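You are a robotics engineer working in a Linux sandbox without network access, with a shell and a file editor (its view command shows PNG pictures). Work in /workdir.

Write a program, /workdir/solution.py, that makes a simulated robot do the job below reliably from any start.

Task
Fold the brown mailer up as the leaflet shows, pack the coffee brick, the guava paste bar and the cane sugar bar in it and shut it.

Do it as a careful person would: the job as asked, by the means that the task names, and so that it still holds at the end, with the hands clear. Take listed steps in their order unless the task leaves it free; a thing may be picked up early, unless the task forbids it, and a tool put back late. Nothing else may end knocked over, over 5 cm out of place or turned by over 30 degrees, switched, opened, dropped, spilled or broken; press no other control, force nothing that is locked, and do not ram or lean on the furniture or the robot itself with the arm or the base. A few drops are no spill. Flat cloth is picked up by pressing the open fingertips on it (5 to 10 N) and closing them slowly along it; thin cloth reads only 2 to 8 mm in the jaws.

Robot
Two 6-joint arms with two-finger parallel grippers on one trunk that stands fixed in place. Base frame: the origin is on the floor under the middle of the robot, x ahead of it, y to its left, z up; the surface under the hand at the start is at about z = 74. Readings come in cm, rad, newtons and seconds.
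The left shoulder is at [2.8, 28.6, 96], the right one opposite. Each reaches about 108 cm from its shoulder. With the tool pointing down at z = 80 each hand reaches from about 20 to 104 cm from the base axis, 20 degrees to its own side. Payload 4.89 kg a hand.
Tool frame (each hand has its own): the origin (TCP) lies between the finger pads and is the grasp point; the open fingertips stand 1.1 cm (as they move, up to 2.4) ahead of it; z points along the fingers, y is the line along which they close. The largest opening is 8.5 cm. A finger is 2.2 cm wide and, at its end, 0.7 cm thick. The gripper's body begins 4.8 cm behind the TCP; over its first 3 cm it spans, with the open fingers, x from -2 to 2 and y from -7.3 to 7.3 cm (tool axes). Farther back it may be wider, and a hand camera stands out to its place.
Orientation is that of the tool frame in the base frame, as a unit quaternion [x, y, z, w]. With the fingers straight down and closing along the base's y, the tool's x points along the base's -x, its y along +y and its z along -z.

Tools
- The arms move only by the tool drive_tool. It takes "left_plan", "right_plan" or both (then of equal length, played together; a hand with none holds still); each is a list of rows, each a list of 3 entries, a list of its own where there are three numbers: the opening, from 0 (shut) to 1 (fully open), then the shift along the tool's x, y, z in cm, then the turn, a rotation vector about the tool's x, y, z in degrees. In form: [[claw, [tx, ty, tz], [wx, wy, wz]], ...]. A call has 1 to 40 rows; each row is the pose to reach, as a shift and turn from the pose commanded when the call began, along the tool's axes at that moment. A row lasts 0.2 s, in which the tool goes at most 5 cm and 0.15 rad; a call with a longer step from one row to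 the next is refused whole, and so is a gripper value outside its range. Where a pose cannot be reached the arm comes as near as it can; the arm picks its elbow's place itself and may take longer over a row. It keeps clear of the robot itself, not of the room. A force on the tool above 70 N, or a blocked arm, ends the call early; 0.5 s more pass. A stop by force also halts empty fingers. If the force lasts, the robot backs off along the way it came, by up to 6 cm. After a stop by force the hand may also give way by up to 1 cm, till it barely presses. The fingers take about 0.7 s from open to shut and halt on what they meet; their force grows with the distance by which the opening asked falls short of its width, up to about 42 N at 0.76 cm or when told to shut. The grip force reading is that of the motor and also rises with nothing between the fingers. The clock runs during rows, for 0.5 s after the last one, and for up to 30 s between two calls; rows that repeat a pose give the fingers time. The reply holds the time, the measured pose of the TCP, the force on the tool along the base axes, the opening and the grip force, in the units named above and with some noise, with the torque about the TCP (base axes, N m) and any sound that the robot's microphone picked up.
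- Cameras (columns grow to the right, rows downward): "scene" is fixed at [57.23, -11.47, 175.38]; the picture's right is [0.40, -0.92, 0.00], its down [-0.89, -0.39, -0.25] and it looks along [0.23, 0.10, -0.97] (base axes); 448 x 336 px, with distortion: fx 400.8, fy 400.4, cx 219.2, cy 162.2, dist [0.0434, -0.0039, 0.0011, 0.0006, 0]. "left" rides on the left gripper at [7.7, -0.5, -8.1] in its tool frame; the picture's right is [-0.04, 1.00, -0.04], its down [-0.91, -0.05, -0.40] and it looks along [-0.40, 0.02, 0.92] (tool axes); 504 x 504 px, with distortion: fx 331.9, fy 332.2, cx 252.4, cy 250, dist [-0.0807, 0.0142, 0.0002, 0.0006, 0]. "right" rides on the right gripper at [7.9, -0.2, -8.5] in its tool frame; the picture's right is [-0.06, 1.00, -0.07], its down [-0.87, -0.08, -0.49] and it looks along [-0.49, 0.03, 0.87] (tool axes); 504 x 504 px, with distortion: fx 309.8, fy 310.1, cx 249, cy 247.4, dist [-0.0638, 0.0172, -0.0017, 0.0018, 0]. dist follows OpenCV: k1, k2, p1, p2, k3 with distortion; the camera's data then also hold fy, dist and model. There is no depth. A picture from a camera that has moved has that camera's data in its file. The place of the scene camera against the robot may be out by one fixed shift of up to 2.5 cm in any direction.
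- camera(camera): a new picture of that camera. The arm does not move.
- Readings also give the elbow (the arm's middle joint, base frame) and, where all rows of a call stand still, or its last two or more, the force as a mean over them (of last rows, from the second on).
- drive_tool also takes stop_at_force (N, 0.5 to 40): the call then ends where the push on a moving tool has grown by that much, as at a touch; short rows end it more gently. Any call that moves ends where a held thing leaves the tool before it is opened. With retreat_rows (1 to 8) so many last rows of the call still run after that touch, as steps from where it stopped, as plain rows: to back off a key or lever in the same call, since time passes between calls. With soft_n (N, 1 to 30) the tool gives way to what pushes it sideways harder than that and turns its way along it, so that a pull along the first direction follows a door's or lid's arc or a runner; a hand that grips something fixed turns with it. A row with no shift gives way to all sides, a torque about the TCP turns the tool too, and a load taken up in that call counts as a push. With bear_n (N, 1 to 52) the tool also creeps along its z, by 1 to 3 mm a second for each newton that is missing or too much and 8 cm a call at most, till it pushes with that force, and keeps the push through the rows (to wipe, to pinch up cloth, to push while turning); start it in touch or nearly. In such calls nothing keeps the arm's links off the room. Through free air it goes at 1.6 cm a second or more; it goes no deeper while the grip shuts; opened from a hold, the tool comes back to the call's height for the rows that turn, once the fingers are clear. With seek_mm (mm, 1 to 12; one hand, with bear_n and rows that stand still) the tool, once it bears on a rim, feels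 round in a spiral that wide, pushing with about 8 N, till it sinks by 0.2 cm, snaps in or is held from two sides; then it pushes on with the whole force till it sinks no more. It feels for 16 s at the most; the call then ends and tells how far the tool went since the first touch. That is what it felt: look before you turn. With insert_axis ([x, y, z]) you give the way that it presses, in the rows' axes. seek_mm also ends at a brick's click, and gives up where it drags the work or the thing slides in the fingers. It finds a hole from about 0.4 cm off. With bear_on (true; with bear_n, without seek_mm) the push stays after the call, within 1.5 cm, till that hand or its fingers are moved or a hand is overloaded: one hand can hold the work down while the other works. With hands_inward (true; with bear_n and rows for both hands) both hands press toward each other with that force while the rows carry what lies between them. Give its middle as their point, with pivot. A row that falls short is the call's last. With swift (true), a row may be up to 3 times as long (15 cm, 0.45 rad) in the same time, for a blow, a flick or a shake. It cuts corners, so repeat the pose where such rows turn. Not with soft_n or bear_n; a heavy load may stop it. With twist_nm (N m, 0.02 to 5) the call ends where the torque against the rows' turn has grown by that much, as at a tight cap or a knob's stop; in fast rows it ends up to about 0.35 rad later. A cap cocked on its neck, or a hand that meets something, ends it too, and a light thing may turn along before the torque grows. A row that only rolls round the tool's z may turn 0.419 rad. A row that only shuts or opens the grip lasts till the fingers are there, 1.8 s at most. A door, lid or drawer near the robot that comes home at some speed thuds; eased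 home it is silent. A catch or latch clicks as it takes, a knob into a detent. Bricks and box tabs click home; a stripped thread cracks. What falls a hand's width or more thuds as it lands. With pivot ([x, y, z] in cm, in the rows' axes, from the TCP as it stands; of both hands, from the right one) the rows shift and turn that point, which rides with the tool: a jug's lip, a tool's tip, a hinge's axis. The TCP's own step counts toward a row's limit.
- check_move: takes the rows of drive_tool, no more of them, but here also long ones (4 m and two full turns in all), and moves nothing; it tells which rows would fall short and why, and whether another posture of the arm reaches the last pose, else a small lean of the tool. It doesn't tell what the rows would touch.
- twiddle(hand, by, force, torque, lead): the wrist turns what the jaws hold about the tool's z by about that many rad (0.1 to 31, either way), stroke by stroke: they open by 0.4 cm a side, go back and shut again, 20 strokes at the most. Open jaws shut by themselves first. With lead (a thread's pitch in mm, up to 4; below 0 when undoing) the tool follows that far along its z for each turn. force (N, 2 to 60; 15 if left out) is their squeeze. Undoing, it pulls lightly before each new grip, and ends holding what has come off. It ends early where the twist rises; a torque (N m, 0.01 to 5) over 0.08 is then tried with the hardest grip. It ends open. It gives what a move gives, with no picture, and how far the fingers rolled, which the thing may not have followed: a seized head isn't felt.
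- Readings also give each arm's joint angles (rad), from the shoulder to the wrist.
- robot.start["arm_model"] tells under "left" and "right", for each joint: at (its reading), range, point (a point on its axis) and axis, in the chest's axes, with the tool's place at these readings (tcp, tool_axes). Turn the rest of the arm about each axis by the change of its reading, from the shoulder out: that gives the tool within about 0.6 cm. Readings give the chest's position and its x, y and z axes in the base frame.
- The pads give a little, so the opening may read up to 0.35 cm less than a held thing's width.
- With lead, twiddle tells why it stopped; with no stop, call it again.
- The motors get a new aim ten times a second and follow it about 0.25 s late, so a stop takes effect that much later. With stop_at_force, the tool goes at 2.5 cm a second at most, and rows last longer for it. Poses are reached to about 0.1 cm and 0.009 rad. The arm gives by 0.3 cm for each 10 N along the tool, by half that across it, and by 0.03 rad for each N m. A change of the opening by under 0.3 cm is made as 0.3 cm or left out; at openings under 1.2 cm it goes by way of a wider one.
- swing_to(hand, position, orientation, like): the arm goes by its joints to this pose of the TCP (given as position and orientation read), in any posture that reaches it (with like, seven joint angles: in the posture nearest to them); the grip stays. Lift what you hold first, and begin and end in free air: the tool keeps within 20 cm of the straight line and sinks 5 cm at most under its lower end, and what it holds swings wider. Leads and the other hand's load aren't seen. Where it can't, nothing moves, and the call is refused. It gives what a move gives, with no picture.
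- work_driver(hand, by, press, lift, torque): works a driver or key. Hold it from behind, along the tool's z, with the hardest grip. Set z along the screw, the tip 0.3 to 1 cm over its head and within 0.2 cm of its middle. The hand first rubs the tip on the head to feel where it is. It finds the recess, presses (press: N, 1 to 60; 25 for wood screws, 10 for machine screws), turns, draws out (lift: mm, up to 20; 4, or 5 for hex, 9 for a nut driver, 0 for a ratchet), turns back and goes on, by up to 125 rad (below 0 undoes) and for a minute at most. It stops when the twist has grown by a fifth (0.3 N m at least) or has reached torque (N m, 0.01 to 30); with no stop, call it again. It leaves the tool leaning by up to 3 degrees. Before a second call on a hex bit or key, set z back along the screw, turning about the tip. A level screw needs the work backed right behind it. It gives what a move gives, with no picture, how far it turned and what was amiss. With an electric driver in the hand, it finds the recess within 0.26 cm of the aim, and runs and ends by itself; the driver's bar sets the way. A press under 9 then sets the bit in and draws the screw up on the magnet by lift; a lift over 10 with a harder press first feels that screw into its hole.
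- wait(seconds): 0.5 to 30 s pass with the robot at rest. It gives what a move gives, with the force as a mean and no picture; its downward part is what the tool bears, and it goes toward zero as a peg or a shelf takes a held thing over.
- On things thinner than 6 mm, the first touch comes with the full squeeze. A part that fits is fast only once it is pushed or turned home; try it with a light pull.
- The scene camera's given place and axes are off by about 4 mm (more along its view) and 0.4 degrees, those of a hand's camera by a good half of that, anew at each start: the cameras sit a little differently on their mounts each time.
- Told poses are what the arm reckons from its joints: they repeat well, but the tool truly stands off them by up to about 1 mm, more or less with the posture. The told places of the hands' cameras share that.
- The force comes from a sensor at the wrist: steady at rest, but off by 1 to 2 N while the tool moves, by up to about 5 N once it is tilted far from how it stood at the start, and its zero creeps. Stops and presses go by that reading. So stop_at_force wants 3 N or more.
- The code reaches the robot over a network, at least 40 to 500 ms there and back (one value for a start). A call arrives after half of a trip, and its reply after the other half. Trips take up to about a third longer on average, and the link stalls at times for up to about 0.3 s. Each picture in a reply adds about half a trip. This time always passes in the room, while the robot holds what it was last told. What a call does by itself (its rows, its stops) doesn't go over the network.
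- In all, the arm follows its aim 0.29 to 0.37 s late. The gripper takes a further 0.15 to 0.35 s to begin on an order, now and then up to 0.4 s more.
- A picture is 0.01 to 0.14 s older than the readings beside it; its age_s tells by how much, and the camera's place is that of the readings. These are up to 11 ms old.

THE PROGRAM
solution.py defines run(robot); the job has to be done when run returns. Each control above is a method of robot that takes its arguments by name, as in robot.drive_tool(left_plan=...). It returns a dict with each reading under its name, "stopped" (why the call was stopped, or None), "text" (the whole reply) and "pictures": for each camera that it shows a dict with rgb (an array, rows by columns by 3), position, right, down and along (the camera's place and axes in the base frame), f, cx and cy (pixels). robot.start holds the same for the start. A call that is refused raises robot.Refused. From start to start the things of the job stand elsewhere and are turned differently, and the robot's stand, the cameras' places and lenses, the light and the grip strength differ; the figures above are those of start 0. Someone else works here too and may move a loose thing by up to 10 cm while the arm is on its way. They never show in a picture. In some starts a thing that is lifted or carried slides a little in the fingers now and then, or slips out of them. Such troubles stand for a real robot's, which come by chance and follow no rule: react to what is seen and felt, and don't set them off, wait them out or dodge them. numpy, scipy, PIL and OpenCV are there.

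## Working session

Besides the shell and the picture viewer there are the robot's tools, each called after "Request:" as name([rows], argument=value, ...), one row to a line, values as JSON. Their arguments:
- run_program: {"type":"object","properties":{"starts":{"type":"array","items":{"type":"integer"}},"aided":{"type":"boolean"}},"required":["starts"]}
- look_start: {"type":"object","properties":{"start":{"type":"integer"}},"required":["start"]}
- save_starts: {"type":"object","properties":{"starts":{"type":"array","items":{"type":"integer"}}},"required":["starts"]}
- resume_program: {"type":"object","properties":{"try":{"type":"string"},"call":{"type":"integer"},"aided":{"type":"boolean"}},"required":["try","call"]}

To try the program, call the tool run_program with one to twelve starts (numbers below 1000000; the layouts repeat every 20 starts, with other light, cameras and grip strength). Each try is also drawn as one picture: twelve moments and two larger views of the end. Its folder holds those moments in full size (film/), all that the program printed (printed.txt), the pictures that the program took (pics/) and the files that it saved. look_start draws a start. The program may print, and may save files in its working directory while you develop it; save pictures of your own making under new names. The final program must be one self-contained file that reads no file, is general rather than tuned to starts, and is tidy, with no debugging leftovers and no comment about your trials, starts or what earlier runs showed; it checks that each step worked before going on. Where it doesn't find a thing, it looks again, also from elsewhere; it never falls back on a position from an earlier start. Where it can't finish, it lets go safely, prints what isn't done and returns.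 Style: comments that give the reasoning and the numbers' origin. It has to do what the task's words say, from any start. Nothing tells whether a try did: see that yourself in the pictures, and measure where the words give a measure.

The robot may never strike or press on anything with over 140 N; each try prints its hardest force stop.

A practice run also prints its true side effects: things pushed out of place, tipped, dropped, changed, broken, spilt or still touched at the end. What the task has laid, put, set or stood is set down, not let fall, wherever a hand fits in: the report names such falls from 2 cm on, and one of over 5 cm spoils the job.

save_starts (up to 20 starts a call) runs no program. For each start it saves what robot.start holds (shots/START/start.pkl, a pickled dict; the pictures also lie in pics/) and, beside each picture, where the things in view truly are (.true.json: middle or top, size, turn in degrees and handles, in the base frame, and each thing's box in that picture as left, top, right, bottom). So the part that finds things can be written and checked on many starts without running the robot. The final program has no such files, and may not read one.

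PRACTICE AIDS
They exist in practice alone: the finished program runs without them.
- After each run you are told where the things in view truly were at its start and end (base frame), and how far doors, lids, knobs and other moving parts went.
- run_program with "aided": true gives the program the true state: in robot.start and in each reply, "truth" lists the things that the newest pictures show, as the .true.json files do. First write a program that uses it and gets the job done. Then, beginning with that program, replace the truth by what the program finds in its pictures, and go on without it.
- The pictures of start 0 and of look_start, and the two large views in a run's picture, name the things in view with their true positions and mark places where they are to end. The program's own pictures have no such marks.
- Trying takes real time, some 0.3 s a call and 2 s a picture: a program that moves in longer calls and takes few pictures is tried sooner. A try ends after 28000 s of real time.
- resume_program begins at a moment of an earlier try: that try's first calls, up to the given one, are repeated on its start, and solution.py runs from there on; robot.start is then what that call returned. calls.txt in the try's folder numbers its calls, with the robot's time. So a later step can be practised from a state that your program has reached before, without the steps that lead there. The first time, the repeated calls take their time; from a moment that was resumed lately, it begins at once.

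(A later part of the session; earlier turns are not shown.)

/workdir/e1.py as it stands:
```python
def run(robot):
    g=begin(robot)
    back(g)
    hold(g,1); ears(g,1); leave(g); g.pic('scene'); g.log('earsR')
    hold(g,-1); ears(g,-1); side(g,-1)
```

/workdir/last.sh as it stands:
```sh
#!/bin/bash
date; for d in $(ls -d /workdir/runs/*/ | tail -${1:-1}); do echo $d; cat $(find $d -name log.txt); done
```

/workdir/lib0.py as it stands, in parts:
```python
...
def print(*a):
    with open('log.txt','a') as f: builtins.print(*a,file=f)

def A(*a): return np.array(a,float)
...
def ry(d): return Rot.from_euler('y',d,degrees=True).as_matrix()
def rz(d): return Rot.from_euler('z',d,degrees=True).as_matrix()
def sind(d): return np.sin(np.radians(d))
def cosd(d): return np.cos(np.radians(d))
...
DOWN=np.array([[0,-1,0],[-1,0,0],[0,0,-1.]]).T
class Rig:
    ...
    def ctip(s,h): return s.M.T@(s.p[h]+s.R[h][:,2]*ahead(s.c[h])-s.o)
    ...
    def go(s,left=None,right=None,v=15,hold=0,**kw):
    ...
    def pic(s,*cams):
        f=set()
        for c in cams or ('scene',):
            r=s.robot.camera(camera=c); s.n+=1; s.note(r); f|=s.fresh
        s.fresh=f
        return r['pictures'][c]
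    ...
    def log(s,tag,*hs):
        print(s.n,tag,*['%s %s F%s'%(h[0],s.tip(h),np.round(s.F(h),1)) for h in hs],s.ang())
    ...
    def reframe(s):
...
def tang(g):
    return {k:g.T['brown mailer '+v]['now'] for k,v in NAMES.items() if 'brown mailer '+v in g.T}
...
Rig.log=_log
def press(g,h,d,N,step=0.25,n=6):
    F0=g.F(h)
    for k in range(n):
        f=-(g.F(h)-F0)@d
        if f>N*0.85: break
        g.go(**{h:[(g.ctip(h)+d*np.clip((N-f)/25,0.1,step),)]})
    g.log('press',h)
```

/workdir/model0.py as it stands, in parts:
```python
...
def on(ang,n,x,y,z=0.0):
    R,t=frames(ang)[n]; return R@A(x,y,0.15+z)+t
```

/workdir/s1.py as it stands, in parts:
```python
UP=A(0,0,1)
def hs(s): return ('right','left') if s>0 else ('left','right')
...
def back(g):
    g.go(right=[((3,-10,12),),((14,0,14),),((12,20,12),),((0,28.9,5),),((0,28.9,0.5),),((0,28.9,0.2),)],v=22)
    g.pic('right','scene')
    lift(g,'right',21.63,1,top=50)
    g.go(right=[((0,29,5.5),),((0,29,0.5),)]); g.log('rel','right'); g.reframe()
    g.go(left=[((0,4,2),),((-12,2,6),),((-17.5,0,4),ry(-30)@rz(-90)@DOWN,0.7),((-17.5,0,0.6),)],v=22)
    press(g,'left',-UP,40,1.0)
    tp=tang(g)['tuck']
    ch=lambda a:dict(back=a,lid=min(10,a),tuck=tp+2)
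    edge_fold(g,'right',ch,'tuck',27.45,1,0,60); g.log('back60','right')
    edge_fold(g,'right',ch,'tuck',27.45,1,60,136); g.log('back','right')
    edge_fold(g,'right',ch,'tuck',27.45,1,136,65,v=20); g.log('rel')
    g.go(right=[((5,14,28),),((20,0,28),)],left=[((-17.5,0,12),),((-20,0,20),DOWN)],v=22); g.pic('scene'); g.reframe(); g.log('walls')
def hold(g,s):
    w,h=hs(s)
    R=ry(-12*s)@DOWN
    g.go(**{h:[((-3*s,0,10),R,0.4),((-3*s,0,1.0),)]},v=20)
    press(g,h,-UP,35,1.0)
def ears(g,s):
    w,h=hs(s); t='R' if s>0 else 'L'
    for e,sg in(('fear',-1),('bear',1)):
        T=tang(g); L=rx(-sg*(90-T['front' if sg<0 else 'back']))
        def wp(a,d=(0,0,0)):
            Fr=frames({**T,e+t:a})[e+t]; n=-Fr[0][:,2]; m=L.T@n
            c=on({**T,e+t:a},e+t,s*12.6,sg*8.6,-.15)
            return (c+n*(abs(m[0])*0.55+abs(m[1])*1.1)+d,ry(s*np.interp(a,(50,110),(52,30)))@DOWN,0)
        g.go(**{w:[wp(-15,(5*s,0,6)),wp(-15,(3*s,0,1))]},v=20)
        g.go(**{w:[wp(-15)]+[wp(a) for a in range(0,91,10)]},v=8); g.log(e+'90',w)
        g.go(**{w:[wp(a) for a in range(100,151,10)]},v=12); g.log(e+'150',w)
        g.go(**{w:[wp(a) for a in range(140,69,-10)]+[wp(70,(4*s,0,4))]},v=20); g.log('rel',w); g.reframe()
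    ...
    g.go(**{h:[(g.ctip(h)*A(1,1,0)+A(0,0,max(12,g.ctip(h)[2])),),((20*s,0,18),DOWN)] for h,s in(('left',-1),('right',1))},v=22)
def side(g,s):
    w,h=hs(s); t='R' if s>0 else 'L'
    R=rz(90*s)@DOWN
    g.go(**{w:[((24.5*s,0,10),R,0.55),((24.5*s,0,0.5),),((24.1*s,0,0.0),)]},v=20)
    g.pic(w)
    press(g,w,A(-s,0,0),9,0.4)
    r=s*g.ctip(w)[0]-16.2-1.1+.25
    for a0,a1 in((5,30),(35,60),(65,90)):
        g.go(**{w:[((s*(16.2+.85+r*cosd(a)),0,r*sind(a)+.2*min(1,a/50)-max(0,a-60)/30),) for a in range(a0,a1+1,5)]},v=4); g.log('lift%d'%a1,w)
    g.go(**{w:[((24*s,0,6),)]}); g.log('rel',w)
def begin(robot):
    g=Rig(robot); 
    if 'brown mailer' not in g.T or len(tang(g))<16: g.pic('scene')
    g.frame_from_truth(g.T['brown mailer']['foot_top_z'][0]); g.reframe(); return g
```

Request:
resume_program(try="011_start17", call=14, aided=true)

```text
start 17: the program crashed; ended at 47 s after 15 calls; force stops 1, the hardest at 72 N; side effects: gift box left inner is still touched; picture: runs/012_start17/film.png
truly, at the start (base frame, cm): brown mailer middle [58.0, -13.9, 74.6], turned -82.0 degrees; coffee brick middle [76.7, -34.4, 75.5], turned -75.0 degrees; brown mailer inside top [58.4, -13.8, 74.7], turned -82.0 degrees; guava paste bar middle [59.0, 16.0, 75.3], turned 51.0 degrees; cane sugar bar middle [74.2, -43.4, 75.3], turned 9.0 degrees; brown mailer right inner wall middle [60.9, -33.3, 74.6], turned to -0.0 degrees (shut 90.0, open 0.0); brown mailer right wall top middle [60.4, -29.9, 74.6], turned to -0.0 degrees (shut 90.0, open 0.0); brown mailer left inner wall middle [55.1, 5.6, 74.6], turned to -0.0 degrees (shut 90.0, open 0.0); brown mailer left wall top middle [55.7, 2.2, 74.6], turned to -0.0 degrees (shut 90.0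, open 0.0); brown mailer right outer wall middle [59.9, -26.3, 74.6], turned to -0.0 degrees (shut 90.0, open 0.0); brown mailer right front ear middle [51.5, -26.2, 74.6], turned to -0.0 degrees (shut 90.0, open 0.0); brown mailer left outer wall middle [56.2, -1.4, 74.6], turned to -0.0 degrees (shut 90.0, open 0.0); brown mailer left back ear middle [64.5, -1.5, 74.6], turned to 0.0 degrees (shut 90.0, open 0.0); brown mailer left front ear middle [48.2, -3.9, 74.6], turned to -0.0 degrees (shut 90.0, open 0.0); brown mailer right back ear middle [67.8, -23.8, 74.6], turned to 0.0 degrees (shut 90.0, open 0.0); brown mailer left lid wing middle [72.9, -1.0, 74.6], turned to 0.0 degrees (shut 90.0, open 0.0)
truly, at the end (base frame, cm): brown mailer middle [57.9, -13.4, 74.6], turned -82.0 degrees; coffee brick middle [76.7, -34.4, 75.5], turned -75.0 degrees; brown mailer inside top [58.3, -13.3, 74.7], turned -82.0 degrees; guava paste bar middle [59.0, 16.0, 75.3], turned 51.0 degrees; cane sugar bar middle [74.2, -43.4, 75.3], turned 9.0 degrees; brown mailer left wall top middle [55.7, 2.7, 74.6], turned to -0.8 degrees (shut 90.0, open 0.0); brown mailer left inner wall middle [55.2, 6.1, 74.6], turned to 0.8 degrees (shut 90.0, open 0.0); brown mailer tuck flap middle [82.0, -10.0, 75.5], turned to 19.0 degrees (shut 90.0, open 0.0); brown mailer left outer wall middle [56.2, -0.9, 74.6], turned to -0.0 degrees (shut 90.0, open 0.0); brown mailer left front ear middle [50.1, -3.1, 77.5], turned to -0.8 degrees (shut 90.0, open 0.0); brown mailer left back ear middle [64.5, -1.1, 74.6], turned to 0.2 degrees (shut 90.0, open 0.0); brown mailer lid middle [74.4, -11.1, 74.6], turned to -0.0 degrees (shut 90.0, open 0.0); brown mailer right lid wing middle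 [75.8, -21.6, 74.6], turned to 0.0 degrees (shut 90.0, open 0.0); brown mailer left lid wing middle [72.9, -0.6, 74.6], turned to 0.0 degrees (shut 90.0, open 0.0); brown mailer front wall middle [51.7, -14.3, 77.6], turned to 69.0 degrees (shut 90.0, open 0.0); brown mailer back wall middle [66.3, -12.2, 74.6], turned to -0.0 degrees (shut 90.0, open 0.0)
truly, parts that move: brown mailer right inner wall turns from 90 (shut) to 0 (open) degrees: -0 at the start, -0 to -0 on the way, -0 at the end; brown mailer right wall top turns from 90 (shut) to 0 (open) degrees: -0 at the start, -0 to -0 on the way, -0 at the end; brown mailer left inner wall turns from 90 (shut) to 0 (open) degrees: -0 at the start, -0 to 0.8 on the way, 0.8 at the end; brown mailer left wall top turns from 90 (shut) to 0 (open) degrees: -0 at the start, -0.8 to -0 on the way, -0.8 at the end; brown mailer right outer wall turns from 90 (shut) to 0 (open) degrees: -0 at the start, -0 to 0.2 on the way, 0.2 at the end; brown mailer right front ear turns from 90 (shut) to 0 (open) degrees: -0 at the start, -0.8 to -0 on the way, -0.8 at the end; brown mailer left outer wall turns from 90 (shut) to 0 (open) degrees: -0 at the start, -0.1 to 0.2 on the way, -0 at the end; brown mailer left back ear turns from 90 (shut) to 0 (open) degrees: 0 at the start, 0 to 0.2 on the way, 0.2 at the end
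Traceback (most recent call last):
  File "solution.py", line 229, in run
    back(g)
    ~~~~^^^
  File "solution.py", line 187, in back
    press(g,'left',-UP,40,1.0)
    ~~~~~^^^^^^^^^^^^^^^^^^^^^
  File "solution.py", line 129, in press
    g.go(**{h:[(g.ctip(h)+d*np.clip((N-f)/25,0.1,step),)]})
    ~~~~^^^^^^^^^^^^^^^^^^^^^^^^^^^^^^^^^^^^^^^^^^^^^^^^^^^
  File "solution.py", line 75, in go
    if 'stop_at_force' not in kw or 'limit' in st: print('STOP',st); raise RuntimeError(st)
                                                                     ^^^^^^^^^^^^^^^^^^^^^^
RuntimeError: stopped in row 1 (left hand): the force on the tool passed its limit at 72 N (the readings are from after the stop); the commanded pose is now the measured one
```

```bash
cd /workdir && ./last.sh
```

```text
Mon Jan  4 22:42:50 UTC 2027
/workdir/runs/012_start17/
7 press r -0.03 28.89 -0.06 F -0.9 0.0 4.8 front=69.2 fearL=-0.8 M[0.  0.  0.2] y-82 t0
9 press r -0.03 28.51 -0.04 F 0.5 14.1 2.0 
10 prefold r -0.01 26.04 4.58 F 0.2 0.3 -0.1 tuck=19 M[-0.  -0.2  0.2] y-82 t0
11 rel r -0.04 29.07 0.32 F 0.6 0.5 0.1 
STOP stopped in row 1 (left hand): the force on the tool passed its limit at 72 N (the readings are from after the stop); the commanded pose is now the measured one
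```

```bash
cd /workdir && sed -i 's|np.clip((N-f)/25,0.1,step)|np.clip((N-f)/48,0.1,step)|; s|step=0.25,n=6|step=0.25,n=10|' lib0.py && sed -i 's|((-17.5,0,0.6),)|((-17.5,0,0.9),)|' s1.py && cat lib0.py model0.py s1.py e1.py > solution.py; tail -18 runs/012_start17/calls.txt | cut -c1-150 | tr '\n' ';'
```

```text
12 14.9 s drive_tool;13 19.5 s drive_tool;14 22.9 s drive_tool;15 23.1 s camera;16 27.8 s drive_tool;17 28.0 s camera;18 28.3 s camera;19 29.5 s drive_tool;20 30.5 s drive_tool;21 31.6 s drive_tool;22 32.7 s drive_tool;23 33.7 s drive_tool;24 37.4 s drive_tool;25 39.1 s drive_tool;26 42.8 s drive_tool;27 44.5 s drive_tool;28 45.6 s drive_tool;29 46.8 s drive_tool;
```

Request:
resume_program(try="011_start17", call=14, aided=true)

```text
start 17: the program ran to its end; ended at 158 s after 70 calls; force stops 0; side effects: gift box is still touched; picture: runs/013_start17/film.png
truly, at the start (base frame, cm): brown mailer middle [58.0, -13.9, 74.6], turned -82.0 degrees; coffee brick middle [76.7, -34.4, 75.5], turned -75.0 degrees; brown mailer inside top [58.4, -13.8, 74.7], turned -82.0 degrees; guava paste bar middle [59.0, 16.0, 75.3], turned 51.0 degrees; cane sugar bar middle [74.2, -43.4, 75.3], turned 9.0 degrees; brown mailer right inner wall middle [60.9, -33.3, 74.6], turned to -0.0 degrees (shut 90.0, open 0.0); brown mailer right wall top middle [60.4, -29.9, 74.6], turned to -0.0 degrees (shut 90.0, open 0.0); brown mailer left inner wall middle [55.1, 5.6, 74.6], turned to -0.0 degrees (shut 90.0, open 0.0); brown mailer left wall top middle [55.7, 2.2, 74.6], turned to -0.0 degrees (shut 90.0, open 0.0); brown mailer right outer wall middle [59.9, -26.3, 74.6], turned to -0.0 degrees (shut 90.0, open 0.0); brown mailer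 right front ear middle [51.5, -26.2, 74.6], turned to -0.0 degrees (shut 90.0, open 0.0); brown mailer left outer wall middle [56.2, -1.4, 74.6], turned to -0.0 degrees (shut 90.0, open 0.0); brown mailer left back ear middle [64.5, -1.5, 74.6], turned to 0.0 degrees (shut 90.0, open 0.0); brown mailer left front ear middle [48.2, -3.9, 74.6], turned to -0.0 degrees (shut 90.0, open 0.0); brown mailer right back ear middle [67.8, -23.8, 74.6], turned to 0.0 degrees (shut 90.0, open 0.0); brown mailer left lid wing middle [72.9, -1.0, 74.6], turned to 0.0 degrees (shut 90.0, open 0.0)
truly, at the end (base frame, cm): brown mailer middle [59.1, -13.4, 74.6], turned -81.0 degrees; coffee brick middle [76.7, -34.4, 75.5], turned -75.0 degrees; brown mailer inside top [59.5, -13.4, 74.7], turned -81.0 degrees; guava paste bar middle [57.1, 15.0, 75.3], turned 52.0 degrees; cane sugar bar middle [74.2, -43.4, 75.3], turned 9.0 degrees; brown mailer front wall middle [52.8, -14.4, 77.5], turned to 67.4 degrees (shut 90.0, open 0.0); brown mailer back wall middle [66.2, -12.3, 77.1], turned to 51.7 degrees (shut 90.0, open 0.0); brown mailer right back ear middle [66.0, -22.2, 78.3], turned to 71.7 degrees (shut 90.0, open 0.0); brown mailer right outer wall middle [61.1, -25.9, 74.6], turned to 0.1 degrees (shut 90.0, open 0.0); brown mailer left inner wall middle [56.0, 6.0, 74.6], turned to -0.5 degrees (shut 90.0, open 0.0); brown mailer right front ear middle [54.7, -25.5, 77.4], turned to 1.2 degrees (shut 90.0, open 0.0); brown mailer left wall top middle [56.6, 2.6, 74.7], turned to -0.7 degrees (shut 90.0, open 0.0); brown mailer right wall top middle [61.7, -29.4, 74.6], turned to 0.9 degrees (shut 90.0, open 0.0); brown mailer left back ear middle [62.9, -3.0, 78.3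], turned to 73.0 degrees (shut 90.0, open 0.0); brown mailer left outer wall middle [57.2, -1.0, 74.6], turned to 0.8 degrees (shut 90.0, open 0.0); brown mailer lid middle [71.2, -11.5, 83.6], turned to 0.4 degrees (shut 90.0, open 0.0)
truly, parts that move: brown mailer right inner wall turns from 90 (shut) to 0 (open) degrees: -0 at the start, -0 to -0 on the way, 0 at the end; brown mailer right wall top turns from 90 (shut) to 0 (open) degrees: -0 at the start, -0 to 4.7 on the way, 0.9 at the end; brown mailer left inner wall turns from 90 (shut) to 0 (open) degrees: -0 at the start, -0.5 to 10.9 on the way, -0.5 at the end; brown mailer left wall top turns from 90 (shut) to 0 (open) degrees: -0 at the start, -1 to 11.8 on the way, -0.7 at the end; brown mailer right outer wall turns from 90 (shut) to 0 (open) degrees: -0 at the start, -6.2 to 1.2 on the way, 0.1 at the end; brown mailer right front ear turns from 90 (shut) to 0 (open) degrees: -0 at the start, -0.8 to 15.6 on the way, 1.2 at the end; brown mailer left outer wall turns from 90 (shut) to 0 (open) degrees: -0 at the start, -4 to 3.5 on the way, 0.8 at the end; brown mailer left back ear turns from 90 (shut) to 0 (open) degrees: 0 at the start, -0.9 to 143 on the way, 73 at the end
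```

```bash
cd /workdir && ./last.sh
```

```text
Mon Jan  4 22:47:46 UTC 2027
/workdir/runs/013_start17/
8 press r 0.01 28.90 -0.05 F 0.1 0.7 4.8 front=69.2 fearL=-0.8 M[0.  0.  0.2] y-82 t0
12 press r 0.03 28.53 -0.04 F -0.8 14.7 1.7 M[-0.  -0.1  0.2] y-82 t0
13 prefold r -0.00 26.07 4.57 F 0.3 0.3 0.0 tuck=18.5 M[-0.  -0.2  0.2] y-82 t0
14 rel r -0.02 29.06 0.33 F 0.4 0.6 0.4 
20 press l -17.05 -0.24 -0.44 F 13.2 -8.2 60.7 topL=-0.7 innerL=0.8 M[-0.5 -0.1  0.2] y-82 t0
21 back60 r -0.01 13.09 19.34 F -0.2 1.5 1.0 back=53.6 lid=13.9 tuck=32
22 back r 0.06 -10.77 11.35 F 0.3 0.9 0.8 lid=9.6 tuck=25.4 fearR=-0.8
23 rel back=70.2 lid=1.6 tuck=20.4 bearL=-0.9
resume stopped in row 3 (left hand): th
26 walls back=65.3 M[0.  0.  0.2] y-82 t0
34 press l -2.57 0.12 -0.29 F 3.7 -5.3 30.8 back=63.1 lid=0.8 bearR=-0.9 M[0.9 0.2 0.2] y-82 t0
36 fear90 r 9.91 -3.31 4.94 F 9.0 -6.6 1.2 front=116.8 outerR=-6.2 topR=4.7 fearR=15.6 outerL=1.8 M[0.7 0.5 0.4] y-80 t2
37 fear150 r 6.57 -3.70 4.58 F 2.5 -0.8 -0.7 front=109.4 back=62.3 outerR=0.4 topR=1 fearR=1.3 outerL=0.5 M[-0.   0.6  0.2] y-77 t0
38 rel r 15.17 -3.69 8.59 F 1.3 0.9 -1.7 front=69.2 fearR=3.6 M[0.1 0.7 0.2] y-76 t0
40 bear90 r 9.73 3.50 4.95 F 2.8 1.4 -1.3 back=79.1 bearR=87.4 M[-0.  -0.1  0.2] y-77 t0
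41 bear150 r 6.58 4.07 4.71 F 2.1 0.7 -1.1 back=57.6 bearR=140.4
42 rel r 15.24 3.99 8.74 F 1.7 0.9 -1.3 back=55.4 bearR=72
resume stopped in row 3 (left hand): th
45 earsR M[0.  0.  0.2] y-77 t0
52 press r 3.00 0.08 -0.23 F 1.4 -5.4 32.6 M[-1.   0.1  0.2] y-77 t0
54 fear90 l -9.85 -3.29 4.75 F -7.4 -8.0 1.1 front=110.1 outerR=1.1 fearR=2.5 outerL=-4 topL=3.2 fearL=15.9 M[-0.5  0.8  0.3] y-81 t1
55 fear150 l -6.64 -3.72 4.66 F -3.4 -5.8 1.4 front=108.3 fearR=1.3 outerL=-2.4 topL=2.1 fearL=13.4 M[-0.4  0.8  0.3] y-81 t1
56 rel l -15.19 -3.56 8.49 F -0.1 -1.1 -1.2 front=69.3 outerL=-0 topL=1.3 fearL=4 M[-0.4  0.8  0.2] y-81 t0
58 bear90 l -9.75 4.09 5.05 F -2.2 -0.0 -0.7 back=75.9 bearL=87.2 M[0.  0.  0.2] y-81 t0
59 bear150 l -6.54 4.64 4.78 F -1.3 -0.8 0.3 back=54.8 bearL=143
60 rel l -15.15 4.67 8.72 F 0.4 -0.8 -0.7 back=51.6 bearL=73.1
66 press l -23.86 0.11 0.03 F -11.7 -1.5 6.0 
67 lift30 l -22.62 0.08 3.34 F -2.1 -0.7 -0.4 front=67.9 outerR=0.1 outerL=3.5 topL=11.8 innerL=10.9 M[ 0.7 -0.3  0.2] y-81 t0
68 lift60 l -20.29 0.01 5.83 F 0.1 -0.5 -0.7 outerL=0.8 topL=-0.7 innerL=-0.5
69 lift90 l -17.05 0.04 5.66 F 0.1 -0.2 -0.2 
70 rel l -23.98 0.08 6.06 F -0.1 -0.3 0.1 
```

```bash
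cd /workdir
python3 - <<'EOF'
s=open('s1.py').read()
s=s.replace("c=on({**T,e+t:a},e+t,s*12.6,sg*8.6,-.15)","c=on({**T,e+t:a},e+t,s*12.7,sg*6.6,-.15)")
s=s.replace("T=tang(g); L=rx","T=tang(g); T['front']=T['back']=75; L=rx")
s=s.replace("g.go(**{w:[wp(-15,(5*s,0,6)),wp(-15,(3*s,0,1))]},v=20)","g.go(**{w:[wp(0,(6*s,3*sg,6)),wp(0,(3*s,3*sg,1))]},v=20)").replace("[wp(-15)]+","[wp(0,(0,3*sg,0.3))]+")
s=s.replace('''    R=ry(-12*s)@DOWN
    g.go(**{h:[((-3*s,0,10),R,0.4),((-3*s,0,1.0),)]},v=20)
    press(g,h,-UP,35,1.0)''','''    R=ry(-15*s)@rz(-90*s)@DOWN
    g.go(**{h:[((-3*s,0,10),R,0.5),((-3*s,0,0.9),)]},v=20)
    press(g,h,-UP,28,1.0); g.reframe()''')
a=s.index("def side"); b=s.index("def begin")
s=s[:a]+'''def snd(g): return g.r.get('sound') or ''
def side(g,s):
    w,h=hs(s); t='R' if s>0 else 'L'
    g.go(**{w:[((24.5*s,0,10),DOWN,0),((24.5*s,0,0.6),),((24.4*s,0,0.2),)]},v=20)
    g.pic(w)
    press(g,w,-UP,4,0.15)
    press(g,w,A(-s,0,0),10,0.4)
    r=s*g.ctip(w)[0]-16.35-0.7+.25
    g.go(**{w:[((s*(16.35+.45+r*cosd(a)),0,r*sind(a)+.2*min(1,a/50)),) for a in range(5,56,5)]},v=4); g.log('lift',w)
    g.go(**{w:[((24.3*s,0,6),),((24.3*s,0,0.5),)]}); g.log('rel',w); g.reframe()
    T=tang(g); p0=T['top'+t]+T['inner'+t]
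    def wp(a):
        ch={'outer'+t:a,'inner'+t:p0+8}
        e=on(ch,'inner'+t,s*23.1,0,-.15); c=on(ch,'inner'+t,s*21.5,0,-.15)
        return ((s*(max(s*e[0],s*c[0])+0.5),0,min(c[2],e[2]-1.0) if a+p0<90 else c[2]),)
    for a0,a1 in((0,30),(30,60),(60,90)):
        g.go(**{w:[wp(a) for a in range(a0,a1+1,5)]},v=8); g.log('outer%d'%a1,w)
    g.pic(h,'scene')
def roll(g,s):
    w,h=hs(s); t='R' if s>0 else 'L'
    def wp(p,op=1):
        ch={'outer'+t:90,'top'+t:max(10,p-90),'inner'+t:p-max(10,p-90)}
        c=on(ch,'inner'+t,s*21.0,0,-.15); tl=np.interp(p,(90,170),(20,0))
        gap=op*min(6,(9.5-s*c[0])/cosd(tl)+max(0,90-p)/20)
        return (c+gap/2*A(s*cosd(tl),0,-sind(tl)),ry(s*tl)@DOWN,gap/8.5)
    g.go(**{w:[wp(p,0) for p in(45,55,62)]},v=5); g.log('p62',w)
    g.go(**{w:[wp(62,o) for o in np.linspace(0,1,10)]},v=5); g.log('open',w)
    p0=62
    for p1 in(90,120,140,155,165,172,180):
        g.go(**{w:[wp(p) for p in np.linspace(p0,p1,8)]},v=5); g.log('p%d gap %.2f grip %.1f'%(p1,g.r[w+'_finger_gap'],g.r[w+'_grasp_force']),w); p0=p1
    g.pic(h)
    g.go(**{w:[(None,None,0.03)]},hold=3); g.log('squeeze gap %.2f'%g.r[w+'_finger_gap'],w)
    g.go(**{w:[(None,None,0.4)]},hold=3); g.log('opened',w)
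    g.pic(h,'scene')
'''+s[b:]
open('s1.py','w').write(s)
EOF
cat > e1.py <<'EOF'
def run(robot):
    g=begin(robot)
    hold(g,1); g.pic('scene','right'); ears(g,1); side(g,1); roll(g,1)
EOF
cat lib0.py model0.py s1.py e1.py > solution.py; sed -n 36,42p runs/013_start17/calls.txt | tr '\n' ';'
```

```text
36 61.0 s drive_tool;37 64.3 s drive_tool;38 65.6 s drive_tool;39 70.3 s drive_tool;40 70.5 s camera;41 73.1 s drive_tool;42 74.3 s drive_tool;
```

Request:
resume_program(try="013_start17", call=40, aided=true)

```text
start 17: the program ran to its end; ended at 160 s after 51 calls; force stops 0; side effects: gift box is still touched; picture: runs/014_start17/film.png
truly, at the start (base frame, cm): brown mailer middle [58.0, -13.9, 74.6], turned -82.0 degrees; coffee brick middle [76.7, -34.4, 75.5], turned -75.0 degrees; brown mailer inside top [58.4, -13.8, 74.7], turned -82.0 degrees; guava paste bar middle [59.0, 16.0, 75.3], turned 51.0 degrees; cane sugar bar middle [74.2, -43.4, 75.3], turned 9.0 degrees; brown mailer right inner wall middle [60.9, -33.3, 74.6], turned to -0.0 degrees (shut 90.0, open 0.0); brown mailer right wall top middle [60.4, -29.9, 74.6], turned to -0.0 degrees (shut 90.0, open 0.0); brown mailer left inner wall middle [55.1, 5.6, 74.6], turned to -0.0 degrees (shut 90.0, open 0.0); brown mailer left wall top middle [55.7, 2.2, 74.6], turned to -0.0 degrees (shut 90.0, open 0.0); brown mailer right outer wall middle [59.9, -26.3, 74.6], turned to -0.0 degrees (shut 90.0, open 0.0); brown mailer right front ear middle [51.5, -26.2, 74.6], turned to -0.0 degrees (shut 90.0, open 0.0); brown mailer left outer wall middle [56.2, -1.4, 74.6], turned to -0.0 degrees (shut 90.0, open 0.0); brown mailer left back ear middle [64.5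, -1.5, 74.6], turned to 0.0 degrees (shut 90.0, open 0.0); brown mailer left front ear middle [48.2, -3.9, 74.6], turned to -0.0 degrees (shut 90.0, open 0.0); brown mailer right back ear middle [67.8, -23.8, 74.6], turned to 0.0 degrees (shut 90.0, open 0.0); brown mailer left lid wing middle [72.9, -1.0, 74.6], turned to 0.0 degrees (shut 90.0, open 0.0)
truly, at the end (base frame, cm): brown mailer middle [58.0, -13.3, 74.6], turned -82.0 degrees; coffee brick middle [76.7, -34.4, 75.5], turned -75.0 degrees; brown mailer inside top [58.4, -13.3, 74.7], turned -82.0 degrees; guava paste bar middle [59.0, 16.0, 75.3], turned 51.0 degrees; cane sugar bar middle [74.2, -43.4, 75.3], turned 9.0 degrees; brown mailer right front ear middle [54.9, -23.5, 78.3], turned to 72.7 degrees (shut 90.0, open 0.0); brown mailer right back ear middle [64.0, -22.2, 78.3], turned to 72.3 degrees (shut 90.0, open 0.0); brown mailer right outer wall middle [59.8, -25.8, 74.6], turned to 0.4 degrees (shut 90.0, open 0.0); brown mailer back wall middle [64.6, -12.4, 77.4], turned to 62.0 degrees (shut 90.0, open 0.0); brown mailer front wall middle [51.6, -14.2, 77.5], turned to 65.1 degrees (shut 90.0, open 0.0); brown mailer right wall top middle [60.3, -29.3, 74.6], turned to -0.5 degrees (shut 90.0, open 0.0); brown mailer left outer wall middle [56.3, -0.8, 74.6], turned to 0.1 degrees (shut 90.0, open 0.0); brown mailer left back ear middle [63.0, -1.2, 77.3], turned to -0.9 degrees (shut 90.0, open 0.0); brown mailer left front ear middle [50.0, -3.1, 77.4], turned to -0.7 degrees (shut 90.0, open 0.0); brown mailer right inner wall middle [60.7, -32.6, 75.6], turned to 18.0 degrees (shut 90.0, open 0.0); brown mailer right lid wing middle [69.8, -22.3, 84.7], turned to 0.0 degrees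 (shut 90.0, open 0.0)
truly, parts that move: brown mailer right inner wall turns from 90 (shut) to 0 (open) degrees: -0 at the start, -0 to 45 on the way, 18 at the end; brown mailer right wall top turns from 90 (shut) to 0 (open) degrees: -0 at the start, -0.6 to 10.8 on the way, -0.5 at the end; brown mailer left inner wall turns from 90 (shut) to 0 (open) degrees: -0 at the start, -0 to 1.1 on the way, 0.7 at the end; brown mailer left wall top turns from 90 (shut) to 0 (open) degrees: -0 at the start, -1 to -0 on the way, -0.7 at the end; brown mailer right outer wall turns from 90 (shut) to 0 (open) degrees: -0 at the start, -0 to 0.4 on the way, 0.4 at the end; brown mailer right front ear turns from 90 (shut) to 0 (open) degrees: -0 at the start, -0.8 to 142.1 on the way, 72.7 at the end; brown mailer left outer wall turns from 90 (shut) to 0 (open) degrees: -0 at the start, -0.1 to 0.1 on the way, 0.1 at the end; brown mailer left back ear turns from 90 (shut) to 0 (open) degrees: 0 at the start, -0.9 to 0.2 on the way, -0.9 at the end
```

```bash
cd /workdir && ./last.sh
```

```text
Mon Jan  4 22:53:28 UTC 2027
/workdir/runs/014_start17/
7 press l -2.94 0.12 0.47 F -4.3 -3.1 24.5 front=69.1 back=65.3 lid=1.2 fearR=-0.8 bearR=-0.9 topL=-0.7 fearL=-0.8 bearL=-0.9 M[0.  0.  0.2] y-82 t0
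11 fear90 r 9.72 -1.94 2.48 F 2.7 0.6 -1.1 front=70.3 fearR=87.9
12 fear150 r 6.58 -2.60 2.33 F 2.2 1.2 -1.1 front=66.8 fearR=142.1
13 rel r 15.31 -2.51 6.33 F 1.3 0.8 -1.4 front=65.1 fearR=72.7
15 bear90 r 9.76 1.89 2.45 F 2.5 0.9 -1.3 back=67 bearR=87.5
16 bear150 r 6.58 2.57 2.29 F 2.2 0.5 -0.9 back=63.5 bearR=141.7
17 rel r 15.26 2.51 6.28 F 1.1 0.6 -1.2 back=62.1 bearR=72.3
22 press r 24.47 -0.01 -0.03 F 1.4 -2.1 4.9 
30 press r 23.59 0.03 -0.06 F 11.3 -0.1 3.8 
31 lift r 20.70 0.05 5.52 F 6.4 0.3 5.6 topR=10.8 innerR=45
32 rel r 24.35 -0.05 0.40 F 0.5 0.2 0.1 topR=-0.6 innerR=17.9
33 outer30 r 19.95 -0.02 7.65 F 0.4 0.5 -0.4 
34 outer60 r 14.13 0.01 11.18 F 1.1 0.9 -0.1 
35 outer90 r 7.89 -0.00 11.82 F 0.7 0.2 0.1 
38 p62 r 5.31 0.02 9.42 F 1.2 0.6 -0.3 
39 open r 8.10 0.03 8.43 F 1.1 0.2 -0.1 
40 p90 gap 5.00 grip 0.1 r 7.14 -0.01 6.46 F 1.2 0.5 -0.3 
41 p120 gap 4.55 grip 0.1 r 7.30 0.03 4.55 F 1.0 0.6 -0.5 
42 p140 gap 3.88 grip 0.1 r 7.67 0.03 3.46 F 0.6 0.7 -0.1 
43 p155 gap 2.85 grip 0.0 r 8.11 0.01 2.73 F 0.4 0.4 0.0 
44 p165 gap 2.15 grip 0.0 r 8.43 0.03 2.44 F 0.1 0.4 0.5 
45 p172 gap 1.55 grip 0.1 r 8.76 0.01 2.19 F 0.7 0.1 0.2 
46 p180 gap 1.00 grip 0.1 r 8.98 0.04 2.06 F 0.5 0.4 0.3 
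48 squeeze gap 0.20 r 9.09 0.02 2.10 F 0.6 0.2 0.2 
49 opened r 9.07 -0.02 2.13 F 0.6 -0.0 0.3 
```

```bash
cd /workdir && python3 - <<'EOF'
s=open('s1.py').read()
a=s.index("    g.go(**{w:[((24.3*s,0,6),)"); b=s.index("def roll")
s=s[:a]+'''    g.go(**{w:[((24.3*s,0,6),),((24.3*s,0,0.5),)]}); g.log('rel',w); g.reframe()
def side2(g,s):
    w,h=hs(s); t='R' if s>0 else 'L'
    g.go(**{w:[((24*s,0,1.0),ry(45*s)@DOWN,0),((21.3*s,0,1.0),)]},v=6); g.log('under',w)
    def wp(a):
        ch={'outer'+t:a,'inner'+t:min(35,12+a)}
        return (on(ch,'inner'+t,s*21.0,0,-.55),ry(s*np.interp(a,(40,90),(45,20)))@DOWN)
    for a0,a1 in((5,30),(30,60),(60,90)):
        g.go(**{w:[wp(a) for a in range(a0,a1+1,5)]},v=8); g.log('outer%d'%a1,w)
    g.pic(h,'scene')
'''+s[b:]
open('s1.py','w').write(s)
EOF
cat > e1.py <<'EOF'
def run(robot):
    g=begin(robot); g.pic('scene','right')
    side2(g,1); roll(g,1)
EOF
cat lib0.py model0.py s1.py e1.py > solution.py
```

```text
(no output)
```

Request:
resume_program(try="014_start17", call=72, aided=true)

```text
start 17: the program ran to its end; ended at 164 s after 24 calls; force stops 0; side effects: gift box is still touched; gift box right inner is still touched; picture: runs/015_start17/film.png
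truly, at the start (base frame, cm): brown mailer middle [58.0, -13.9, 74.6], turned -82.0 degrees; coffee brick middle [76.7, -34.4, 75.5], turned -75.0 degrees; brown mailer inside top [58.4, -13.8, 74.7], turned -82.0 degrees; guava paste bar middle [59.0, 16.0, 75.3], turned 51.0 degrees; cane sugar bar middle [74.2, -43.4, 75.3], turned 9.0 degrees; brown mailer right inner wall middle [60.9, -33.3, 74.6], turned to -0.0 degrees (shut 90.0, open 0.0); brown mailer right wall top middle [60.4, -29.9, 74.6], turned to -0.0 degrees (shut 90.0, open 0.0); brown mailer left inner wall middle [55.1, 5.6, 74.6], turned to -0.0 degrees (shut 90.0, open 0.0); brown mailer left wall top middle [55.7, 2.2, 74.6], turned to -0.0 degrees (shut 90.0, open 0.0); brown mailer right outer wall middle [59.9, -26.3, 74.6], turned to -0.0 degrees (shut 90.0, open 0.0); brown mailer right front ear middle [51.5, -26.2, 74.6], turned to -0.0 degrees (shut 90.0, open 0.0); brown mailer left outer wall middle [56.2, -1.4, 74.6], turned to -0.0 degrees (shut 90.0, open 0.0); brown mailer left back ear middle [64.5, -1.5, 74.6], turned to 0.0 degrees (shut 90.0, open 0.0); brown mailer left front ear middle [48.2, -3.9, 74.6], turned to -0.0 degrees (shut 90.0, open 0.0); brown mailer right back ear middle [67.8, -23.8, 74.6], turned to 0.0 degrees (shut 90.0, open 0.0); brown mailer left lid wing middle [72.9, -1.0, 74.6], turned to 0.0 degrees (shut 90.0, open 0.0)
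truly, at the end (base frame, cm): brown mailer middle [58.1, -13.3, 74.6], turned -82.0 degrees; coffee brick middle [76.7, -34.4, 75.5], turned -75.0 degrees; brown mailer inside top [58.5, -13.2, 74.7], turned -82.0 degrees; guava paste bar middle [59.0, 16.0, 75.3], turned 51.0 degrees; cane sugar bar middle [74.2, -43.4, 75.3], turned 9.0 degrees; brown mailer right inner wall middle [59.2, -21.1, 78.5], turned to 115.7 degrees (shut 90.0, open 0.0); brown mailer right outer wall middle [59.3, -22.6, 77.8], turned to 89.5 degrees (shut 90.0, open 0.0); brown mailer right wall top middle [59.3, -22.3, 81.3], turned to 47.0 degrees (shut 90.0, open 0.0); brown mailer right front ear middle [54.9, -22.8, 78.3], turned to 89.2 degrees (shut 90.0, open 0.0); brown mailer right back ear middle [64.0, -21.6, 78.4], turned to 89.2 degrees (shut 90.0, open 0.0); brown mailer back wall middle [64.8, -12.4, 77.4], turned to 60.4 degrees (shut 90.0, open 0.0); brown mailer front wall middle [51.6, -14.2, 77.5], turned to 64.3 degrees (shut 90.0, open 0.0); brown mailer left outer wall middle [56.4, -0.8, 74.6], turned to 0.2 degrees (shut 90.0, open 0.0); brown mailer left back ear middle [63.2, -1.2, 77.2], turned to -0.9 degrees (shut 90.0, open 0.0); brown mailer left front ear middle [50.1, -3.0, 77.3], turned to -0.7 degrees (shut 90.0, open 0.0); brown mailer right lid wing middle [70.1, -22.3, 84.6], turned to 0.0 degrees (shut 90.0, open 0.0)
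truly, parts that move: brown mailer right inner wall turns from 90 (shut) to 0 (open) degrees: -0 at the start, -0 to 133.5 on the way, 115.7 at the end; brown mailer right wall top turns from 90 (shut) to 0 (open) degrees: -0 at the start, -0.6 to 59.3 on the way, 47 at the end; brown mailer left inner wall turns from 90 (shut) to 0 (open) degrees: -0 at the start, -0 to 0.7 on the way, 0.7 at the end; brown mailer left wall top turns from 90 (shut) to 0 (open) degrees: -0 at the start, -0.7 to -0 on the way, -0.7 at the end; brown mailer right outer wall turns from 90 (shut) to 0 (open) degrees: -0 at the start, -0 to 90.4 on the way, 89.5 at the end; brown mailer right front ear turns from 90 (shut) to 0 (open) degrees: -0 at the start, -0.8 to 142.1 on the way, 89.2 at the end; brown mailer left outer wall turns from 90 (shut) to 0 (open) degrees: -0 at the start, -0 to 0.2 on the way, 0.2 at the end; brown mailer left back ear turns from 90 (shut) to 0 (open) degrees: 0 at the start, -0.9 to 0 on the way, -0.9 at the end
```

```bash
cd /workdir && ./last.sh
```

```text
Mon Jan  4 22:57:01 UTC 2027
/workdir/runs/015_start17/
4 under r 22.20 0.20 1.46 F 24.8 0.0 7.6 front=65.1 back=62 lid=1 innerR=21.9 fearR=72.6 topL=-0.7 fearL=-0.7 bearL=-0.9 M[-0.7  0.1  0.2] y-82 t0
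5 outer30 r 17.93 0.07 7.58 F 2.5 1.3 -2.2 outerR=16.9 topR=12.2 innerR=41.9 bearR=72.2 M[-0.6  0.1  0.2] y-82 t0
6 outer60 r 13.10 0.08 10.89 F 2.5 1.1 -0.9 outerR=45.3 innerR=42.7
7 outer90 r 7.21 0.09 11.31 F 2.3 -0.1 0.6 front=64 back=60.1 outerR=73.9 innerR=45.1 fearR=81.2 bearR=80.2
10 p62 r 5.29 0.08 9.52 F 1.8 1.0 0.7 outerR=78.2 topR=13.3 innerR=63.5 fearR=83.4 bearR=82.7
11 open r 8.01 0.08 8.56 F 1.2 0.1 0.7 outerR=80.5 topR=10.8 fearR=84.6 bearR=84
12 p90 gap 5.08 grip 0.2 r 7.06 0.08 6.62 F 2.0 1.7 0.9 outerR=83.7 topR=11.6 innerR=83 fearR=86.2 bearR=85.9
13 p120 gap 4.65 grip 0.2 r 7.26 0.08 4.66 F 1.1 0.5 1.2 innerR=110.9
14 p140 gap 4.12 grip 9.4 r 7.25 0.10 4.17 F -9.4 -2.2 14.5 outerR=85.5 topR=4.1 innerR=124.1 fearR=87.2 bearR=86.9 M[-0.5  0.2  0.2] y-82 t0
resume stopped in row 2 (right hand): t
16 p155 gap 2.92 grip 1.3 r 7.93 -0.02 3.01 F -2.3 -1.5 4.3 outerR=90.4 topR=15.2 innerR=133.5 fearR=89.9 bearR=89.9 M[-0.1  0.1  0.2] y-82 t0
17 p165 gap 2.45 grip 6.2 r 8.27 0.00 2.72 F -3.4 1.4 2.4 topR=27.9 innerR=129 M[0.  0.1 0.2] y-82 t0
18 p172 gap 1.93 grip 6.4 r 8.58 0.02 2.48 F -2.9 1.2 3.3 topR=39.4 innerR=125.5 M[0.1 0.1 0.2] y-82 t0
19 p180 gap 1.12 grip 3.0 r 8.96 -0.03 2.22 F 0.9 -0.1 0.3 topR=56.7 innerR=120.4
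21 squeeze gap 0.93 r 8.97 -0.04 2.25 F 2.8 0.2 0.4 topR=59.3 M[0.  0.1 0.2] y-82 t0
22 opened r 8.98 -0.04 2.31 F -0.4 -0.3 1.0 outerR=89.5 topR=47 innerR=115.7 fearR=89.2 bearR=89.2
```

```bash
cd /workdir && ls runs/015_start17/pics runs/015_start17/film; cat > mont.py <<'EOF'
import sys,cv2,numpy as np
H=int(sys.argv[1]); ims=[cv2.imread(f) for f in sys.argv[2:]]
ims=[cv2.resize(i,(int(i.shape[1]*H/i.shape[0]),H),interpolation=cv2.INTER_AREA if H<i.shape[0] else cv2.INTER_CUBIC) for i in ims]
rows=[[]]
for i in ims:
    if sum(j.shape[1] for j in rows[-1])+i.shape[1]>1600: rows.append([])
    rows[-1].append(i)
rows=[np.hstack(r) for r in rows]; W=max(r.shape[1] for r in rows)
cv2.imwrite('/workdir/v/a.png',np.vstack([np.pad(r,((0,0),(0,W-r.shape[1]),(0,0))) for r in rows]))
EOF
python3 mont.py 450 $(ls runs/015_start17/pics/*.png | tail -3)
```

```text
runs/015_start17/film:
00_70s.png
01_84s.png
02_89s.png
03_103s.png
04_110s.png
05_123s.png
06_123s.png
07_131s.png
08_134s.png
09_150s.png
10_159s.png
11_164s.png

runs/015_start17/pics:
096_scene.json
096_scene.png
097_scene.json
097_scene.png
098_right.json
098_right.png
104_left.json
104_left.png
105_scene.json
105_scene.png
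119_left.json
119_left.png
122_left.json
122_left.png
123_scene.json
123_scene.png
```

View /workdir/runs/015_start17/film.png

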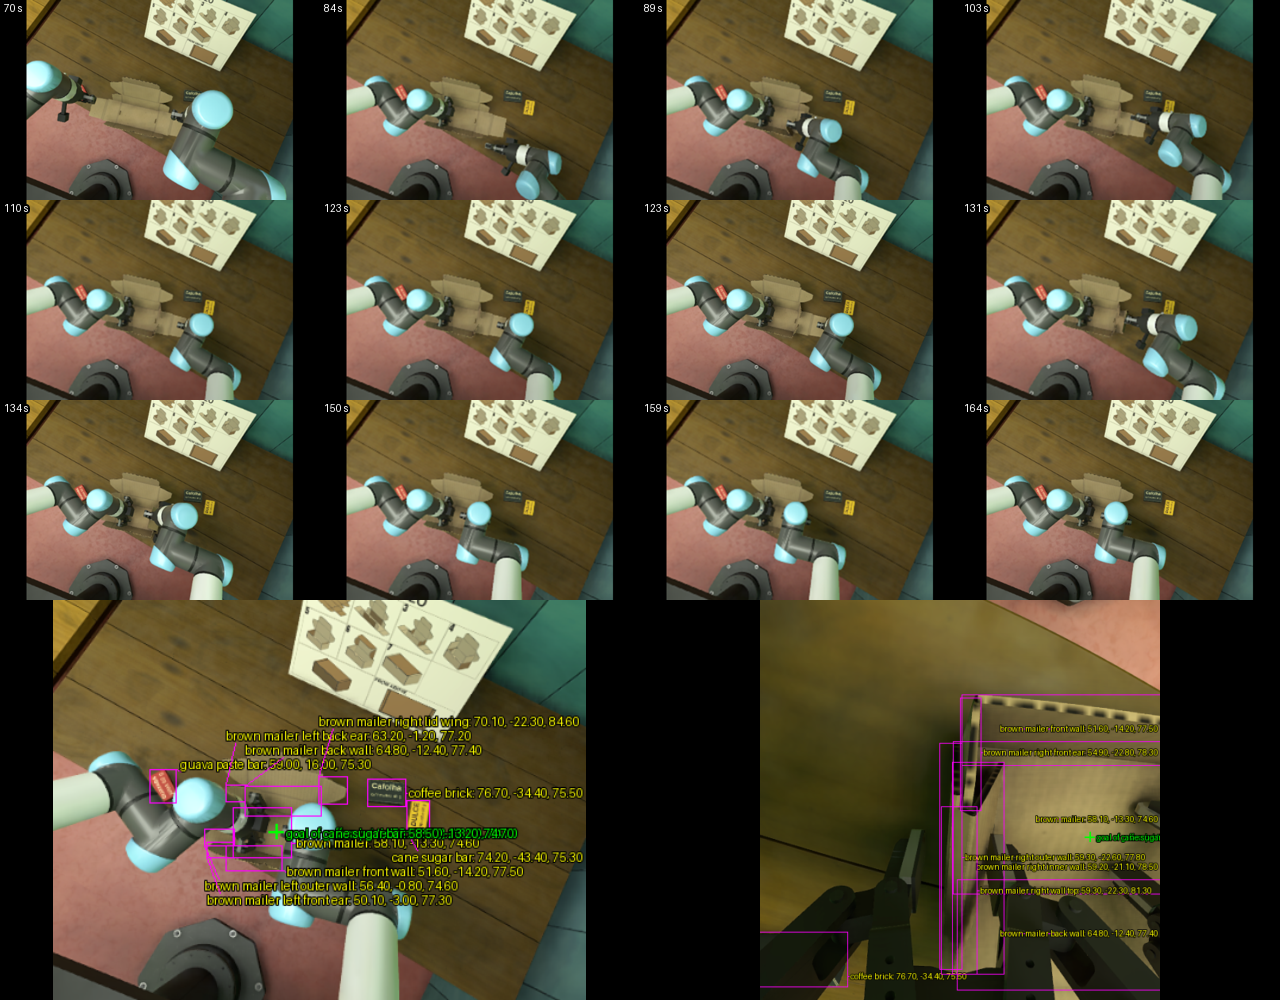

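View /workdir/v/a.png

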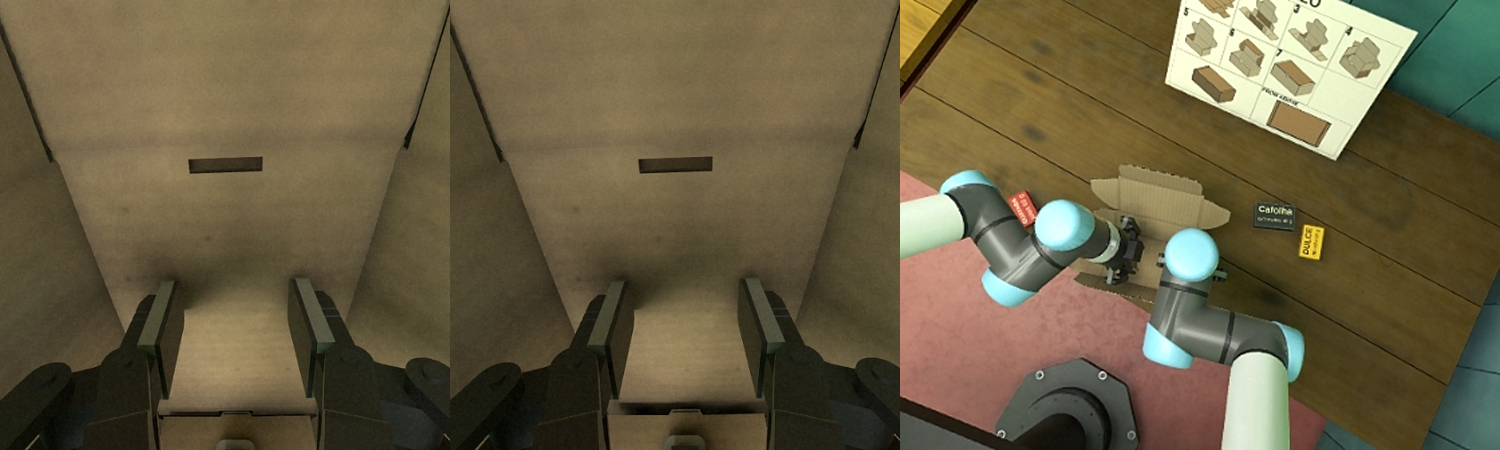

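```bash
cd /workdir
python3 - <<'EOF'
s=open('s1.py').read()
a=s.index("def side(g,s)"); b=s.index("def roll")
s=s[:a]+'''def side(g,s):
    w,h=hs(s); t='R' if s>0 else 'L'
    R0=rz(90*s)@DOWN
    g.go(**{w:[((24.7*s,0,10),R0,0),((24.7*s,0,0.6),),((24.5*s,0,0.2),)]},v=20)
    g.pic(w)
    press(g,w,-UP,4,0.15)
    press(g,w,A(-s,0,0),9,0.4); g.reframe()
    dx=s*g.ctip(w)[0]-(22.85+1.1); print('dx',dx)
    def wp(o,tp,u,tl,pre=0,tw=90):
        ch={'outer'+t:o,'top'+t:tp*0.6 if tp<25 else tp-10,'inner'+t:min(10,tp*0.4)}
        e=on(ch,'inner'+t,s*(22.85+pre),0,0)*A(s,1,1); al=max(o+tp,90-tl)
        q=e-u*A(cosd(al),0,sind(al))+0.4*A(sind(al),0,-cosd(al))
        return ((q+0.7*A(cosd(tl),0,-sind(tl))-0.4*A(sind(tl),0,cosd(tl)))*A(s,1,1),ry(s*tl)@rz(tw*s)@DOWN,0)
    g.go(**{w:[wp(0,a,-0.15,0,dx) for a in(3,6,9,12)]},v=4); g.log('lift12',w)
    g.go(**{w:[wp(0,12+a,-0.15,a*3,dx) for a in(2,4,6,8,10)]},v=4); g.log('lift22',w)
    g.go(**{w:[wp(0,22+a*9,-0.15+a*.6,30,dx) for a in np.linspace(.2,1,5)]},v=4); g.log('lift31',w)
    g.go(**{w:[wp(0,31+a*9,0.45+a*.6,30,dx*(1-a)) for a in np.linspace(.2,1,5)]},v=4); g.log('lift40',w)
    for a0,a1 in((5,30),(35,60),(65,88)):
        g.go(**{w:[wp(a,40,1.05+a/90,np.interp(a,(40,90),(30,20))) for a in np.linspace(a0,a1,6)]},v=8); g.log('outer%d'%a1,w)
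    g.pic(h,'scene')
'''+s[b:]
s=s.replace("ch={'outer'+t:90,'top'+t:max(10,p-90),'inner'+t:p-max(10,p-90)}","ch={'outer'+t:90,'top'+t:min(90,p-12),'inner'+t:p-min(90,p-12)}")
open('s1.py','w').write(s)
EOF
cat > e1.py <<'EOF'
def run(robot):
    g=begin(robot)
    side(g,1); roll(g,1)
EOF
cat lib0.py model0.py s1.py e1.py > solution.py
```

```text
(no output)
```

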